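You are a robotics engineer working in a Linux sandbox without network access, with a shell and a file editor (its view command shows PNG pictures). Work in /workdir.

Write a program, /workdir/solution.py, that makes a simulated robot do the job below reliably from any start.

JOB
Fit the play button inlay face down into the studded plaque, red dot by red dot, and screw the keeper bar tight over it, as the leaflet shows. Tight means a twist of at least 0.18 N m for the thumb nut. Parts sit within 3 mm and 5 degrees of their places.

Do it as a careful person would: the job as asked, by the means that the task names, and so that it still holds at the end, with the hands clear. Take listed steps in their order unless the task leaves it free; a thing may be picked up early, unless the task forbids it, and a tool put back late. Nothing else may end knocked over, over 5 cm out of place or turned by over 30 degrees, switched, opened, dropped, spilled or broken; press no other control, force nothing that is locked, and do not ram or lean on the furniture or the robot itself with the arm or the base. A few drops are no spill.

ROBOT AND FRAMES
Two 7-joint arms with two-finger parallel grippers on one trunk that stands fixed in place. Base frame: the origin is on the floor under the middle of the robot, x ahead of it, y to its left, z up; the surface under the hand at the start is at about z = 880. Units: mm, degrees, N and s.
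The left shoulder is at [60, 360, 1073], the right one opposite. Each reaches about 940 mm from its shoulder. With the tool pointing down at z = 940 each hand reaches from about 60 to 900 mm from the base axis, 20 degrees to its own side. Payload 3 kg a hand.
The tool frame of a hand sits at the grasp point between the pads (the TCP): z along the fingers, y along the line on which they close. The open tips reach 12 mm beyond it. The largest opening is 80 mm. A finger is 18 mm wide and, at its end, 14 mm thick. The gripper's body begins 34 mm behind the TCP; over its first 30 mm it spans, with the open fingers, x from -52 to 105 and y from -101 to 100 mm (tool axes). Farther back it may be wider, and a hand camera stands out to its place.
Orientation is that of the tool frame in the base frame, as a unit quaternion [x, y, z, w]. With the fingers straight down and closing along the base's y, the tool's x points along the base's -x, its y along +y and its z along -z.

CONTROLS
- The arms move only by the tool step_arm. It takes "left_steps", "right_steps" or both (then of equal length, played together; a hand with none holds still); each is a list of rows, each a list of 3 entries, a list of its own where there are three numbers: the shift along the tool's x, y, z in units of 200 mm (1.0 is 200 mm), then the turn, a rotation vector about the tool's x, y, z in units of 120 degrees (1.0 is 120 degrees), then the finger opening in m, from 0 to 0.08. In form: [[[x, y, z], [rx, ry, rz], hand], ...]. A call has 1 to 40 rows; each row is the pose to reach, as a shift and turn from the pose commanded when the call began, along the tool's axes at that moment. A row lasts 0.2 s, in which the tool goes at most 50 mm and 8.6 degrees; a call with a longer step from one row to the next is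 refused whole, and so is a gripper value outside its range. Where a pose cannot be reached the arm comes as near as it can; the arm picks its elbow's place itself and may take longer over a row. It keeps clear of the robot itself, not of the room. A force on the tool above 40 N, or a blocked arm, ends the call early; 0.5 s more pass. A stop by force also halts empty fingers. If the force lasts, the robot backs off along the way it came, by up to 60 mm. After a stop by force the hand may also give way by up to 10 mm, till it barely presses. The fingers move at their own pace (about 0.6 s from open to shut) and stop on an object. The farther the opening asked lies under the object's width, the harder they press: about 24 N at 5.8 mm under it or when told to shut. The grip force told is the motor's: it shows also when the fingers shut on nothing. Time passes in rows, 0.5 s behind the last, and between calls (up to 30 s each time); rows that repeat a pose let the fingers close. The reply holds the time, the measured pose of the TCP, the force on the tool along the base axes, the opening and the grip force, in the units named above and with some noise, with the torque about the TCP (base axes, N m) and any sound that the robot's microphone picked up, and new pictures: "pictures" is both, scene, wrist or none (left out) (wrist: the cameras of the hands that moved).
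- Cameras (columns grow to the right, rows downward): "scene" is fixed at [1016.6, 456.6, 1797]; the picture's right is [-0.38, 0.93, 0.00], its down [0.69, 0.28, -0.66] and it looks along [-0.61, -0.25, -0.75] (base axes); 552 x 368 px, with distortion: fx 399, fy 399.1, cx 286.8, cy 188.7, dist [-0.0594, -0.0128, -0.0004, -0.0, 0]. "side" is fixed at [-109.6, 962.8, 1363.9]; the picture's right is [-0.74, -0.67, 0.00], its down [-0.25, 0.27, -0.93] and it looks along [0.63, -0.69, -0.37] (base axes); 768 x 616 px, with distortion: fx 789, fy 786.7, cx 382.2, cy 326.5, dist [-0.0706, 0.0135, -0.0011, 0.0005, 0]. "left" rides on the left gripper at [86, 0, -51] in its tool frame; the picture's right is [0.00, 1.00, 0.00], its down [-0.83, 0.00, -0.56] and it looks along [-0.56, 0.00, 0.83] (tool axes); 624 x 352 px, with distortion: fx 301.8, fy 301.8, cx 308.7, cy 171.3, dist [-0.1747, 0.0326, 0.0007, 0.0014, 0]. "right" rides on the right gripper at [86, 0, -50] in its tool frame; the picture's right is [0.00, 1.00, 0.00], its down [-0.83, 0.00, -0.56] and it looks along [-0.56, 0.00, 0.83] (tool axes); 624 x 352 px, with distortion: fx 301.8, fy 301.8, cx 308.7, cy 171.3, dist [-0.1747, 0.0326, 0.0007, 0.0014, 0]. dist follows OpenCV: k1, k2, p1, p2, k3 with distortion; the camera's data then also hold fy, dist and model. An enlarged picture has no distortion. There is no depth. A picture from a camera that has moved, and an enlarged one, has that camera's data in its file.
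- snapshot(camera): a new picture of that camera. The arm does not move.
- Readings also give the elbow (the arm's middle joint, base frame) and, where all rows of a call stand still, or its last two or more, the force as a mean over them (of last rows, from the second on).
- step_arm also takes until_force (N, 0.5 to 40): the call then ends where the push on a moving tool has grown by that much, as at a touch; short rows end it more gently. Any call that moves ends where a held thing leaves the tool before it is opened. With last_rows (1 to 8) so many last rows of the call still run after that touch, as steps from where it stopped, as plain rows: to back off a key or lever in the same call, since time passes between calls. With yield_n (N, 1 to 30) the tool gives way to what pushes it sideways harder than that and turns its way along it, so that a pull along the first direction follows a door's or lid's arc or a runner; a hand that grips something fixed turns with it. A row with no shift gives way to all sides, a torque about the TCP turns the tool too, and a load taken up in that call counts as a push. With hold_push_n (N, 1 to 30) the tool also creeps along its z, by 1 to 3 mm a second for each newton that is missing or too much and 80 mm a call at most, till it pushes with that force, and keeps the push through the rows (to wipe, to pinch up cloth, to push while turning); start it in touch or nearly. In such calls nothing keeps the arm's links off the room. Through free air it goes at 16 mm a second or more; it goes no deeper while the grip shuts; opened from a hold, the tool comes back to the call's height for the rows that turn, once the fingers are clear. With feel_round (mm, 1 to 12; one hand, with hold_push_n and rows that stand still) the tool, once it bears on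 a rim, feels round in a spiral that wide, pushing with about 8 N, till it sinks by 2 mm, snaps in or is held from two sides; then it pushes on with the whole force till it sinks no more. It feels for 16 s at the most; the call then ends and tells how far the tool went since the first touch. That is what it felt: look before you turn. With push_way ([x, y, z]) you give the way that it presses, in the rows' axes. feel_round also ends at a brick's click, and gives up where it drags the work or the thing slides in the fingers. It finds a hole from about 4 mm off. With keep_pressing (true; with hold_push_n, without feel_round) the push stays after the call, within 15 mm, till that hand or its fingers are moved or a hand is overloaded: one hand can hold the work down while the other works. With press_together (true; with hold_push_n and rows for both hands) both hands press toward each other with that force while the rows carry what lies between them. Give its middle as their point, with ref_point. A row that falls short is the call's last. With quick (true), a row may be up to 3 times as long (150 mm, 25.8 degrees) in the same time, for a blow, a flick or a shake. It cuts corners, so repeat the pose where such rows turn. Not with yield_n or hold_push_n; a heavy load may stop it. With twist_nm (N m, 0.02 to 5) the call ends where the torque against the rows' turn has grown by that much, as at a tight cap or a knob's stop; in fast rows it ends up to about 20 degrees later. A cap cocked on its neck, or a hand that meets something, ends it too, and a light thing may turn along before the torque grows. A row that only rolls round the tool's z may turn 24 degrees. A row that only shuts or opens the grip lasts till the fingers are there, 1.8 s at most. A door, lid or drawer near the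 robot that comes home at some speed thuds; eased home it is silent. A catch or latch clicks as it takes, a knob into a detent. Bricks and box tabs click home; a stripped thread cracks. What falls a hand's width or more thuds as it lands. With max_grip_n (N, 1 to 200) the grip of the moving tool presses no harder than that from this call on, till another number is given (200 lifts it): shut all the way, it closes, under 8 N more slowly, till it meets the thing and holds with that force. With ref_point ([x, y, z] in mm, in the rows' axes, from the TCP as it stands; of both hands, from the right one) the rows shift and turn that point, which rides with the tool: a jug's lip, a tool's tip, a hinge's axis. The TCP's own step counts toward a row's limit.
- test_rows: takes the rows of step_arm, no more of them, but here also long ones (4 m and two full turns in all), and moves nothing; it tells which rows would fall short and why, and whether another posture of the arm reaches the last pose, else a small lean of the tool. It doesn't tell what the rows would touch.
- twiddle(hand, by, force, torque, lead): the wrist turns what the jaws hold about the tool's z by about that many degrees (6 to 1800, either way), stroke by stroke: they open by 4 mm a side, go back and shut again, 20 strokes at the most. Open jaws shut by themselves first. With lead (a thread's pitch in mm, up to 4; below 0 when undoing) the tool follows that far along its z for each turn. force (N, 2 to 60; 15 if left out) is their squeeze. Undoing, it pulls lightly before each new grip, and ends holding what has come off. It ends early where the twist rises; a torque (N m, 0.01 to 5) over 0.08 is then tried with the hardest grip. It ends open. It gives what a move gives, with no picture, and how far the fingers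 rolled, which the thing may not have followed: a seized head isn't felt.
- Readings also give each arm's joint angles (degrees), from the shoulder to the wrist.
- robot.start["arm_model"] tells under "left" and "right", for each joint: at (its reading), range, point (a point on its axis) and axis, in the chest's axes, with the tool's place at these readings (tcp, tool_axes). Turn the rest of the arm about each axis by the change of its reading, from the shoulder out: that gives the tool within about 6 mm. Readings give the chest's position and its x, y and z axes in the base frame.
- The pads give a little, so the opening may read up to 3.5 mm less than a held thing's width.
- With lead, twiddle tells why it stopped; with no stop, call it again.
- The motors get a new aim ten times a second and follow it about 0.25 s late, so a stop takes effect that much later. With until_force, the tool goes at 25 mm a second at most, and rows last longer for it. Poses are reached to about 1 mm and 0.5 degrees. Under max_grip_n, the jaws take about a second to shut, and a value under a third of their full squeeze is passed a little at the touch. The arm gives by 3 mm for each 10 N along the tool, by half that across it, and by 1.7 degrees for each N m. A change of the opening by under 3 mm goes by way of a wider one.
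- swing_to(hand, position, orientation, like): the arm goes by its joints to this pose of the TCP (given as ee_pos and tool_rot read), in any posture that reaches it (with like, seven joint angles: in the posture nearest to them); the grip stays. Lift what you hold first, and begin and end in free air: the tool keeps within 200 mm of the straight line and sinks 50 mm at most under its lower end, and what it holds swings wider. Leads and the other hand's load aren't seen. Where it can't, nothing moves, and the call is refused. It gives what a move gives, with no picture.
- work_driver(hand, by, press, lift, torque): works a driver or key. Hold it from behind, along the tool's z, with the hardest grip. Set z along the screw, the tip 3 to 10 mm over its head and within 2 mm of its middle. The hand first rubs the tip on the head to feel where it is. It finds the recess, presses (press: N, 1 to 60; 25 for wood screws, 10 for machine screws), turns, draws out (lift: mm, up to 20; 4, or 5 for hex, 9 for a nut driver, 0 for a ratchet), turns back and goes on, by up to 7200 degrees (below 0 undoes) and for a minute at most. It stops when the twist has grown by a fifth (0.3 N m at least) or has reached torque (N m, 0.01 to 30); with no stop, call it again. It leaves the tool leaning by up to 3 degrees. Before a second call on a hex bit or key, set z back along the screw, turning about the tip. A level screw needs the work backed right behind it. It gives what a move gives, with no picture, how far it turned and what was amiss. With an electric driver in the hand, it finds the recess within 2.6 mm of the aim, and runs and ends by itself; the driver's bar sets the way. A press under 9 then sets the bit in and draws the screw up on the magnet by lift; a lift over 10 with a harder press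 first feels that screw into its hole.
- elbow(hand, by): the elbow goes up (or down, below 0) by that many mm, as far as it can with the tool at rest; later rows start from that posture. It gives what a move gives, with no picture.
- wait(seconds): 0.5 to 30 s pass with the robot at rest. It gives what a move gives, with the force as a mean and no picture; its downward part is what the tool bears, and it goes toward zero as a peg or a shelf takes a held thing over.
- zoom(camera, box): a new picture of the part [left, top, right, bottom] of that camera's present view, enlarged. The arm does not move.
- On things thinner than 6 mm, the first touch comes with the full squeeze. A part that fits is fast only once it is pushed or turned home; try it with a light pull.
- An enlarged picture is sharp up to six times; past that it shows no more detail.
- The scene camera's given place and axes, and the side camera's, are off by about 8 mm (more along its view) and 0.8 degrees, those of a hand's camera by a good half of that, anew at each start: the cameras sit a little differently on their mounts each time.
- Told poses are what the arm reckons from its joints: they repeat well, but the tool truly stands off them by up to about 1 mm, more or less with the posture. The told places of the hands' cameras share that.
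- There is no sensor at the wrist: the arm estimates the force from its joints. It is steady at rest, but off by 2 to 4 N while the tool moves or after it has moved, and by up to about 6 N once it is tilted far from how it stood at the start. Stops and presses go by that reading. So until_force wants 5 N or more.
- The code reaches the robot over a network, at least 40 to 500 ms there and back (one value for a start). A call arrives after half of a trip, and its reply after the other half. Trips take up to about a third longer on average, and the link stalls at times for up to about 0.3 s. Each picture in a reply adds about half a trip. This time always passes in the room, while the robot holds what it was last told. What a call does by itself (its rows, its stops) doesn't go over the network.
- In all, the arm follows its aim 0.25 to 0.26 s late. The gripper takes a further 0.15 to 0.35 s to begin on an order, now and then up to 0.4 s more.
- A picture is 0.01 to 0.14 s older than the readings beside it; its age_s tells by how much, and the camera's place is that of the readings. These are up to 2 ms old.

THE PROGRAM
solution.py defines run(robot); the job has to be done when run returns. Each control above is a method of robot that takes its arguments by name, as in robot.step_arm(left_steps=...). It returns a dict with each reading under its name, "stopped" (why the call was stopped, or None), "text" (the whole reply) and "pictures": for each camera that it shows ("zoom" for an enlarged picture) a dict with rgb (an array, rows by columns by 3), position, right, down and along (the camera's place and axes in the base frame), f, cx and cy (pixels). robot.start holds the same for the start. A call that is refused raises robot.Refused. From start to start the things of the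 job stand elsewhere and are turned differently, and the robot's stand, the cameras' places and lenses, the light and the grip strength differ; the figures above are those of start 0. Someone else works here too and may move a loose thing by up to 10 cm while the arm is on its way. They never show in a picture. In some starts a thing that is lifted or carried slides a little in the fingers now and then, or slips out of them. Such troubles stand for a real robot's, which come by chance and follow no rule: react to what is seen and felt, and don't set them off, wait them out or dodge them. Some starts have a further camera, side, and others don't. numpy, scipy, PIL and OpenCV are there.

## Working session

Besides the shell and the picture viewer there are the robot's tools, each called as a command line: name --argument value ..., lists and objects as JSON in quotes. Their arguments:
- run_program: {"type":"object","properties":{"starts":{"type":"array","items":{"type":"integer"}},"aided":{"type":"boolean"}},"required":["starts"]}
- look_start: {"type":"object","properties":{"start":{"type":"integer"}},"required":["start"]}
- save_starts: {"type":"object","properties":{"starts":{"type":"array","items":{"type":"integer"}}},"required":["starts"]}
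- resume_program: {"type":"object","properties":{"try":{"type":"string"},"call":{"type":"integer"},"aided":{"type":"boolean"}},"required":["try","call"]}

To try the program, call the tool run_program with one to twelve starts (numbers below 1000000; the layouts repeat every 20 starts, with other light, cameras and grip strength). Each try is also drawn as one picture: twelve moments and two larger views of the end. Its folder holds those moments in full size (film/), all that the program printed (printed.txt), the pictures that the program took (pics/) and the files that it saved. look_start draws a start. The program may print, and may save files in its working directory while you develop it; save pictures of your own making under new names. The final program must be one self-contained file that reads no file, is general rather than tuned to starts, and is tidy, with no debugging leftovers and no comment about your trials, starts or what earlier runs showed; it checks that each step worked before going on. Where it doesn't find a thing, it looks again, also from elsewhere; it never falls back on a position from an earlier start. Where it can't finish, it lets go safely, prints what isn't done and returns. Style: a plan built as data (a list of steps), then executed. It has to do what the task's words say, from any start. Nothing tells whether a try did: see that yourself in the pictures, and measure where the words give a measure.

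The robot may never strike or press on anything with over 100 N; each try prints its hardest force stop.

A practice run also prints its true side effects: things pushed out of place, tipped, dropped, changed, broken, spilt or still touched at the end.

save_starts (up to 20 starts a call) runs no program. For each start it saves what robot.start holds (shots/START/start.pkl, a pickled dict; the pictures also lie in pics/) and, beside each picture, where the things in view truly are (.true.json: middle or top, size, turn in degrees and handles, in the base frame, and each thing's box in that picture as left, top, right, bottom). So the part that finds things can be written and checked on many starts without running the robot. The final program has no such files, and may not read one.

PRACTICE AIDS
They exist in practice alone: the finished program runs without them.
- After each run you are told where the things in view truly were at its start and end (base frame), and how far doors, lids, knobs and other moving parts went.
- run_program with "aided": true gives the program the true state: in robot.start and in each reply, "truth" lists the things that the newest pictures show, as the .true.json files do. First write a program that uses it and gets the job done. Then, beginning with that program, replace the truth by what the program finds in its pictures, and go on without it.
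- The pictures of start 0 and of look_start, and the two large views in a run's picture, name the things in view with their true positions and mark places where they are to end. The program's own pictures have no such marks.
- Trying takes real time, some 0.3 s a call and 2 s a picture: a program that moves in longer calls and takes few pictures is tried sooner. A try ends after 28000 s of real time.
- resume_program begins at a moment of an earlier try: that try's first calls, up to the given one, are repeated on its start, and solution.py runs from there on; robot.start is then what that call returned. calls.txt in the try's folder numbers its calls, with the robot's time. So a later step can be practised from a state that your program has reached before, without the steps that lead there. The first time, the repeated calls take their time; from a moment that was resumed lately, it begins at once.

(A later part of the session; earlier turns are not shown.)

run_program --starts '[140,142,145,162,147,148,153,155]' --aided true

```text
start 140: the program ran to its end; ended at 798 s after 408 calls; force stops 1, the hardest at 40 N; side effects: none; picture: runs/021_start140/film.png
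truly, at the start (base frame, mm): play button inlay middle [555.0, 195.0, 908.0], turned -90.0 degrees; keeper bar middle [568.0, -96.0, 899.0], turned 179.0 degrees; thumb nut middle [555.0, -236.0, 901.0], turned 50.0 degrees; thumb nut middle [462.0, -227.0, 901.0], turned -152.0 degrees; glue gun switch middle [893.0, 165.0, 1001.0], slid to 0.0 (shut 0.0, open 8.0); mixing cup middle [725.0, 115.0, 908.0], turned -90.0 degrees; lid middle [900.0, 285.0, 1008.0], turned -80.0 degrees; resin mould middle [740.0, 275.0, 888.0], turned -90.0 degrees; hot glue gun middle [874.0, 165.0, 949.0], turned 180.0 degrees; glue gun trigger middle [879.0, 165.0, 935.0], slid to -0.0 (shut 0.0, open 10.0); studded plaque middle [555.0, 20.0, 918.0], turned -90.0 degrees; button kit board middle [555.0, 20.0, 892.0], turned -90.0 degrees; paint pyramid middle [626.0, -430.0, 903.0], turned -91.0 degrees; resin bottle middle [900.0, 285.0, 946.0], turned -80.0 degrees; painted plaque middle [689.0, -473.0, 936.0], turned -90.0 degrees; paint pyramid middle [643.0, -535.0, 903.0], turned -79.0 degrees
truly, at the end (base frame, mm): play button inlay middle [581.0, 20.0, 910.0], turned -90.0 degrees; keeper bar middle [579.0, 20.0, 920.0], turned 90.0 degrees; thumb nut middle [555.0, -236.0, 901.0], turned 50.0 degrees; thumb nut middle [462.0, -227.0, 901.0], turned -152.0 degrees; play button leaflet middle [563.0, 560.0, 1013.0], turned -85.0 degrees; paint pyramid middle [626.0, -430.0, 903.0], turned -91.0 degrees; painted plaque middle [689.0, -473.0, 936.0], turned -90.0 degrees; paint pyramid middle [643.0, -535.0, 903.0], turned -79.0 degrees; paint pyramid middle [748.0, -420.0, 903.0], turned -52.0 degrees; lid middle [735.0, 585.0, 936.0], turned -90.0 degrees
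truly, parts that move: glue gun switch slides from 0 (shut) to 8 (open) mm: 0 at the start, 0 to 0 on the way, 0 at the end; glue gun trigger slides from 0 (shut) to 10 (open) mm: -0 at the start, -0 to -0 on the way, -0 at the end
[123s] PLACED bar -25 -100 0; [148s] hand met something over bar; [178s] hand met something over bar; [204s] DRAG [ -7. -27.]; [216s] hand met something over bar; [241s] hand met something over bar; [275s] DRAG [-14. -24.]; [302s] PLACED bar -10 -94 0; [327s] hand met something over bar; [356s] hand met something over bar; [386s] DRAG [  0. -28.]; [414s] PLACED bar -25 175 0; [450s] blocked beside bar; [494s] blocked beside bar; [541s] DRAG [  0. -18.]; [558s] blocked beside bar; [607s] blocked beside bar; [650s] DRAG [14. 24.]; [668s] blocked beside bar; [710s] blocked beside bar; [755s] DRAG [  5. -17.]
twists [] t 798.2 cpu 161

start 142: the program ran to its end; ended at 572 s after 315 calls; force stops 0; side effects: none; picture: runs/021_start142/film.png
truly, at the start (base frame, mm): play button inlay middle [555.0, 145.0, 908.0], turned -90.0 degrees; keeper bar middle [644.0, -226.0, 899.0], turned 165.0 degrees; thumb nut middle [473.0, -238.0, 901.0], turned 30.0 degrees; thumb nut middle [490.0, -326.0, 886.0], turned 78.0 degrees; studded plaque middle [555.0, -30.0, 918.0], turned -90.0 degrees; button kit board middle [555.0, -30.0, 892.0], turned -90.0 degrees; mixing cup middle [725.0, 65.0, 908.0], turned -90.0 degrees; paint pyramid middle [626.0, -480.0, 903.0], turned -91.0 degrees; painted plaque middle [689.0, -523.0, 936.0], turned -90.0 degrees; glue gun switch middle [893.0, 115.0, 1001.0], slid to 0.0 (shut 0.0, open 8.0); resin mould middle [740.0, 225.0, 888.0], turned -90.0 degrees; paint pyramid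 middle [643.0, -585.0, 903.0], turned -79.0 degrees; hot glue gun middle [874.0, 115.0, 949.0], turned 180.0 degrees; glue gun trigger middle [879.0, 115.0, 935.0], slid to -0.0 (shut 0.0, open 10.0); lid middle [900.0, 235.0, 1008.0], turned -80.0 degrees; paint pyramid middle [748.0, -470.0, 903.0], turned -52.0 degrees
truly, at the end (base frame, mm): play button inlay middle [579.0, -29.0, 910.0], turned -90.0 degrees; keeper bar middle [579.0, -30.0, 920.0], turned -89.0 degrees; thumb nut middle [473.0, -238.0, 901.0], turned 30.0 degrees; thumb nut middle [483.0, -359.0, 886.0], turned 65.0 degrees; play button leaflet middle [559.0, 480.0, 1013.0], turned -95.0 degrees; paint pyramid middle [626.0, -480.0, 903.0], turned -91.0 degrees; painted plaque middle [689.0, -523.0, 936.0], turned -90.0 degrees; lid middle [735.0, 535.0, 936.0], turned -90.0 degrees; paint pyramid middle [643.0, -585.0, 903.0], turned -79.0 degrees; paint pyramid middle [748.0, -470.0, 903.0], turned -52.0 degrees; glitter jar middle [735.0, 535.0, 909.0], turned -90.0 degrees
truly, parts that move: glue gun switch slides from 0 (shut) to 8 (open) mm: 0 at the start, 0 to 0 on the way, 0 at the end; glue gun trigger slides from 0 (shut) to 10 (open) mm: -0 at the start, -0 to -0 on the way, -0 at the end
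[120s] PLACED bar -25 100 0; [150s] hand met something over bar; [186s] hand met something over bar; [229s] DRAG [20. 20.]; [246s] blocked beside bar; [286s] blocked beside bar; [328s] DRAG [24. 14.]; [354s] PLACED bar -25 -88 8; [434s] PLACED bar -25 -275 0; [464s] blocked beside bar; [496s] blocked beside bar; [530s] DRAG [-10. -39.]
twists [] t 571.5 cpu 110

start 145: the program ran to its end; ended at 805 s after 338 calls; force stops 1, the hardest at 40 N; side effects: none; picture: runs/021_start145/film.png
truly, at the start (base frame, mm): play button inlay middle [505.0, 195.0, 908.0], turned -90.0 degrees; keeper bar middle [505.0, -115.0, 899.0], turned 0.0 degrees; thumb nut middle [401.0, -170.0, 901.0], turned -68.0 degrees; thumb nut middle [568.0, -239.0, 901.0], turned -34.0 degrees; painted plaque middle [639.0, -473.0, 936.0], turned -90.0 degrees; studded plaque middle [505.0, 20.0, 918.0], turned -90.0 degrees; paint pyramid middle [698.0, -420.0, 903.0], turned -52.0 degrees; paint pyramid middle [576.0, -430.0, 903.0], turned -91.0 degrees; button kit board middle [505.0, 20.0, 892.0], turned -90.0 degrees; mixing cup middle [675.0, 115.0, 908.0], turned -90.0 degrees; paint pyramid middle [717.0, -534.0, 903.0], turned -82.0 degrees; cork mat middle [750.0, -75.0, 882.0], turned -88.0 degrees; resin mould middle [690.0, 275.0, 888.0], turned -90.0 degrees; glue gun switch middle [843.0, 165.0, 1001.0], slid to 0.0 (shut 0.0, open 8.0)
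truly, at the end (base frame, mm): play button inlay middle [510.0, 132.0, 901.0], turned -180.0 degrees; keeper bar middle [505.0, -115.0, 899.0], turned 0.0 degrees; thumb nut middle [401.0, -170.0, 901.0], turned -68.0 degrees; thumb nut middle [568.0, -239.0, 901.0], turned -34.0 degrees; play button leaflet middle [511.0, 533.0, 1013.0], turned -98.0 degrees; painted plaque middle [639.0, -473.0, 936.0], turned -90.0 degrees; paint pyramid middle [576.0, -430.0, 903.0], turned -91.0 degrees; paint pyramid middle [593.0, -535.0, 903.0], turned -79.0 degrees; paint pyramid middle [698.0, -420.0, 903.0], turned -52.0 degrees; lid middle [685.0, 585.0, 936.0], turned -90.0 degrees; resin mould middle [690.0, 275.0, 888.0], turned -90.0 degrees; paint pyramid middle [717.0, -534.0, 903.0], turned -82.0 degrees; glitter jar middle [685.0, 585.0, 909.0], turned -90.0 degrees
truly, parts that move: glue gun switch slides from 0 (shut) to 8 (open) mm: 0 at the start, 0 to 0 on the way, 0 at the end; glue gun trigger slides from 0 (shut) to 10 (open) mm: -0 at the start, -0 to -0 on the way, -0 at the end
[76s] PLACED inlay -25 113 0; [108s] hand met something over inlay; [140s] hand met something over inlay; [175s] DRAG [20. 35.]; [196s] hand met something over inlay; [231s] blocked beside inlay; [267s] DRAG [14. 24.]; [278s] hand met something over inlay; [309s] hand met something over inlay; [344s] DRAG [-20.  35.]; [382s] hand met something over inlay; [413s] hand met something over inlay; [448s] DRAG [20. 35.]; [471s] hand met something over inlay; [504s] hand met something over inlay; [538s] DRAG [14. 24.]; [549s] hand met something over inlay; [581s] hand met something over inlay; [617s] DRAG [-20.  35.]; [654s] hand met something over inlay; [693s] blocked beside inlay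; [742s] DRAG [20. 35.]; [764s] hand met something over inlay; [794s] hand met something over inlay; [796s] Stopped: inlay could not be put in place. Not done: fit inlay into pocket
twists [] t 805.0 cpu 226

start 162: the program ran to its end; ended at 309 s after 141 calls; force stops 0; side effects: none; picture: runs/021_start162/film.png
truly, at the start (base frame, mm): play button inlay middle [555.0, 145.0, 908.0], turned -90.0 degrees; keeper bar middle [644.0, -226.0, 899.0], turned 165.0 degrees; thumb nut middle [473.0, -238.0, 901.0], turned 30.0 degrees; thumb nut middle [490.0, -326.0, 886.0], turned 78.0 degrees; glue gun switch middle [893.0, 115.0, 1001.0], slid to 0.0 (shut 0.0, open 8.0); mixing cup middle [725.0, 65.0, 908.0], turned -90.0 degrees; lid middle [900.0, 235.0, 1008.0], turned -80.0 degrees; resin mould middle [740.0, 225.0, 888.0], turned -90.0 degrees; hot glue gun middle [874.0, 115.0, 949.0], turned 180.0 degrees; glue gun trigger middle [879.0, 115.0, 935.0], slid to -0.0 (shut 0.0, open 10.0); painted plaque middle [689.0, -523.0, 936.0], turned -90.0 degrees; paint pyramid middle [626.0, -480.0, 903.0], turned -91.0 degrees; studded plaque middle [555.0, -30.0, 918.0], turned -90.0 degrees; button kit board middle [555.0, -30.0, 892.0], turned -90.0 degrees; resin bottle middle [900.0, 235.0, 946.0], turned -80.0 degrees; paint pyramid middle [748.0, -470.0, 903.0], turned -52.0 degrees
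truly, at the end (base frame, mm): play button inlay middle [581.0, -30.0, 910.0], turned -90.0 degrees; keeper bar middle [644.0, -226.0, 899.0], turned 165.0 degrees; thumb nut middle [473.0, -238.0, 901.0], turned 30.0 degrees; thumb nut middle [490.0, -326.0, 886.0], turned 78.0 degrees; play button leaflet middle [559.0, 485.0, 1013.0], turned -95.0 degrees; paint pyramid middle [626.0, -480.0, 903.0], turned -91.0 degrees; painted plaque middle [689.0, -523.0, 936.0], turned -90.0 degrees; lid middle [735.0, 535.0, 936.0], turned -90.0 degrees; paint pyramid middle [643.0, -585.0, 903.0], turned -79.0 degrees; paint pyramid middle [748.0, -470.0, 903.0], turned -52.0 degrees
truly, parts that move: glue gun switch slides from 0 (shut) to 8 (open) mm: 0 at the start, 0 to 0 on the way, 0 at the end; glue gun trigger slides from 0 (shut) to 10 (open) mm: -0 at the start, -0 to -0 on the way, -0 at the end
[78s] inlay left fingers; [134s] inlay is not seen clearly in fingers; [174s] PLACED inlay -25 -100 0; [233s] inlay left fingers
twists [] t 309.4 cpu 78

start 147: the program ran to its end; ended at 401 s after 257 calls; force stops 0; side effects: none; picture: runs/021_start147/film.png
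truly, at the start (base frame, mm): play button inlay middle [655.0, 145.0, 908.0], turned -90.0 degrees; keeper bar middle [694.0, -184.0, 899.0], turned 9.0 degrees; thumb nut middle [603.0, -333.0, 886.0], turned -147.0 degrees; thumb nut middle [535.0, -273.0, 890.0], turned 91.0 degrees; studded plaque middle [655.0, -30.0, 918.0], turned -90.0 degrees; button kit board middle [655.0, -30.0, 892.0], turned -90.0 degrees; mixing cup middle [825.0, 65.0, 908.0], turned -90.0 degrees
truly, at the end (base frame, mm): play button inlay middle [680.0, -31.0, 910.0], turned -90.0 degrees; keeper bar middle [680.0, -31.0, 920.0], turned 90.0 degrees; thumb nut middle [603.0, -333.0, 886.0], turned -147.0 degrees; thumb nut middle [680.0, -87.0, 937.0], turned -148.0 degrees; play button leaflet middle [663.0, 466.0, 1013.0], turned -86.0 degrees; paint pyramid middle [726.0, -480.0, 903.0], turned -91.0 degrees
truly, parts that move: glue gun switch slides from 0 (shut) to 8 (open) mm: 0 at the start, 0 to 0 on the way, 0 at the end; glue gun trigger slides from 0 (shut) to 10 (open) mm: -0 at the start, -0 to -0 on the way, -0 at the end
[196s] PLACED nut -25 -97 0; [213s] nut is no longer where it was; [249s] PLACED nut -25 -274 0; [284s] PLACED nut -25 -84 0; [343s] left arm falls short
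twists [] t 401.2 cpu 64

start 148: the program ran to its end; ended at 358 s after 217 calls; force stops 0; side effects: none; picture: runs/021_start148/film.png
truly, at the start (base frame, mm): play button inlay middle [605.0, 145.0, 908.0], turned -90.0 degrees; keeper bar middle [654.0, -258.0, 899.0], turned -94.0 degrees; thumb nut middle [729.0, -242.0, 886.0], turned -74.0 degrees; thumb nut middle [549.0, -333.0, 886.0], turned 48.0 degrees; studded plaque middle [605.0, -30.0, 918.0], turned -90.0 degrees; button kit board middle [605.0, -30.0, 892.0], turned -90.0 degrees; mixing cup middle [775.0, 65.0, 908.0], turned -90.0 degrees; resin mould middle [790.0, 225.0, 888.0], turned -90.0 degrees; glue gun switch middle [943.0, 115.0, 1001.0], slid to 0.0 (shut 0.0, open 8.0); hot glue gun middle [924.0, 115.0, 949.0], turned 180.0 degrees; glue gun trigger middle [929.0, 115.0, 935.0], slid to -0.0 (shut 0.0, open 10.0); paint pyramid middle [676.0, -480.0, 903.0], turned -91.0 degrees
truly, at the end (base frame, mm): play button inlay middle [631.0, -31.0, 910.0], turned -90.0 degrees; keeper bar middle [631.0, -29.0, 920.0], turned -90.0 degrees; thumb nut middle [631.0, -87.0, 937.0], turned 54.0 degrees; thumb nut middle [611.0, -60.0, 924.0], turned 144.0 degrees; play button leaflet middle [633.0, 521.0, 1013.0], turned -93.0 degrees; paint pyramid middle [676.0, -480.0, 903.0], turned -91.0 degrees; painted plaque middle [739.0, -523.0, 936.0], turned -90.0 degrees; paint pyramid middle [693.0, -585.0, 903.0], turned -79.0 degrees
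truly, parts that move: glue gun switch slides from 0 (shut) to 8 (open) mm: 0 at the start, 0 to 0 on the way, 0 at the end; glue gun trigger slides from 0 (shut) to 10 (open) mm: -0 at the start, -0 to -0 on the way, -0 at the end
[124s] bar is no longer where it was; [212s] PLACED nut 24 -57 0; [246s] PLACED nut -38 0 0; [281s] PLACED nut 0 0 0; [307s] PLACED nut -20 -30 0
twists [] t 357.6 cpu 65

start 153: the program ran to its end; ended at 592 s after 271 calls; force stops 0; side effects: none; picture: runs/021_start153/film.png
truly, at the start (base frame, mm): play button inlay middle [505.0, 145.0, 908.0], turned -90.0 degrees; keeper bar middle [505.0, -165.0, 899.0], turned 0.0 degrees; thumb nut middle [416.0, -261.0, 901.0], turned -45.0 degrees; thumb nut middle [571.0, -309.0, 886.0], turned -23.0 degrees; paint pyramid middle [576.0, -480.0, 903.0], turned -91.0 degrees; studded plaque middle [505.0, -30.0, 918.0], turned -90.0 degrees; mixing cup middle [675.0, 65.0, 908.0], turned -90.0 degrees; button kit board middle [505.0, -30.0, 892.0], turned -90.0 degrees; painted plaque middle [639.0, -523.0, 936.0], turned -90.0 degrees; paint pyramid middle [593.0, -585.0, 903.0], turned -79.0 degrees; resin mould middle [690.0, 225.0, 888.0], turned -90.0 degrees; glue gun switch middle [843.0, 115.0, 1001.0], slid to 0.0 (shut 0.0, open 8.0); paint pyramid middle [698.0, -470.0, 903.0], turned -52.0 degrees; hot glue gun middle [824.0, 115.0, 949.0], turned 180.0 degrees; lid middle [850.0, 235.0, 1008.0], turned -80.0 degrees; glue gun trigger middle [829.0, 115.0, 935.0], slid to -0.0 (shut 0.0, open 10.0)
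truly, at the end (base frame, mm): play button inlay middle [530.0, -30.0, 910.0], turned -90.0 degrees; keeper bar middle [626.0, -28.0, 891.0], turned 89.0 degrees; thumb nut middle [416.0, -261.0, 901.0], turned -45.0 degrees; thumb nut middle [571.0, -309.0, 886.0], turned -23.0 degrees; play button leaflet middle [501.0, 502.0, 1013.0], turned -92.0 degrees; painted plaque middle [639.0, -523.0, 936.0], turned -90.0 degrees; paint pyramid middle [576.0, -480.0, 903.0], turned -91.0 degrees; lid middle [685.0, 535.0, 936.0], turned -90.0 degrees; paint pyramid middle [593.0, -585.0, 903.0], turned -79.0 degrees; paint pyramid middle [698.0, -470.0, 903.0], turned -52.0 degrees; glitter jar middle [685.0, 535.0, 909.0], turned -90.0 degrees
truly, parts that move: glue gun switch slides from 0 (shut) to 8 (open) mm: 0 at the start, 0 to 0 on the way, 0 at the end; glue gun trigger slides from 0 (shut) to 10 (open) mm: -0 at the start, -0 to -0 on the way, -0 at the end
[134s] PLACED bar 100 0 90; [586s] Stopped: bar could not be put in place. Not done: lay bar over studs
twists [] t 592.4 cpu 123

start 155: the program ran to its end; ended at 576 s after 285 calls; force stops 0; side effects: none; picture: runs/021_start155/film.png
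truly, at the start (base frame, mm): play button inlay middle [605.0, 245.0, 908.0], turned -90.0 degrees; keeper bar middle [553.0, -119.0, 899.0], turned -115.0 degrees; thumb nut middle [595.0, 174.0, 901.0], turned 96.0 degrees; thumb nut middle [660.0, -43.0, 901.0], turned 157.0 degrees; paint pyramid middle [676.0, -380.0, 903.0], turned -91.0 degrees; studded plaque middle [605.0, 70.0, 918.0], turned -90.0 degrees; button kit board middle [605.0, 70.0, 892.0], turned -90.0 degrees; painted plaque middle [739.0, -423.0, 936.0], turned -90.0 degrees; play button leaflet middle [609.0, 607.0, 1013.0], turned -91.0 degrees; paint pyramid middle [798.0, -370.0, 903.0], turned -52.0 degrees; mixing cup middle [775.0, 165.0, 908.0], turned -90.0 degrees; resin mould middle [790.0, 325.0, 888.0], turned -90.0 degrees; paint pyramid middle [693.0, -485.0, 903.0], turned -79.0 degrees
truly, at the end (base frame, mm): play button inlay middle [631.0, 71.0, 910.0], turned -90.0 degrees; keeper bar middle [617.0, -30.0, 907.0], turned -173.0 degrees; thumb nut middle [595.0, 174.0, 901.0], turned 96.0 degrees; thumb nut middle [660.0, -44.0, 901.0], turned 161.0 degrees; play button leaflet middle [609.0, 607.0, 1013.0], turned -91.0 degrees; paint pyramid middle [676.0, -380.0, 903.0], turned -91.0 degrees; painted plaque middle [739.0, -423.0, 936.0], turned -90.0 degrees; paint pyramid middle [693.0, -485.0, 903.0], turned -79.0 degrees
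truly, parts that move: glue gun switch slides from 0 (shut) to 8 (open) mm: 0 at the start, 0 to 0 on the way, 0 at the end; glue gun trigger slides from 0 (shut) to 10 (open) mm: -0 at the start, -0 to -0 on the way, -0 at the end
[120s] bar is no longer where it was; [164s] PLACED bar 0 -72 0; [189s] hand met something over bar; [212s] hand met something over bar; [244s] DRAG [-14. -24.]; [257s] hand met something over bar; [282s] hand met something over bar; [313s] DRAG [-14. -24.]; [570s] Stopped: bar could not be put in place. Not done: lay bar over studs
twists [] t 575.9 cpu 135
```

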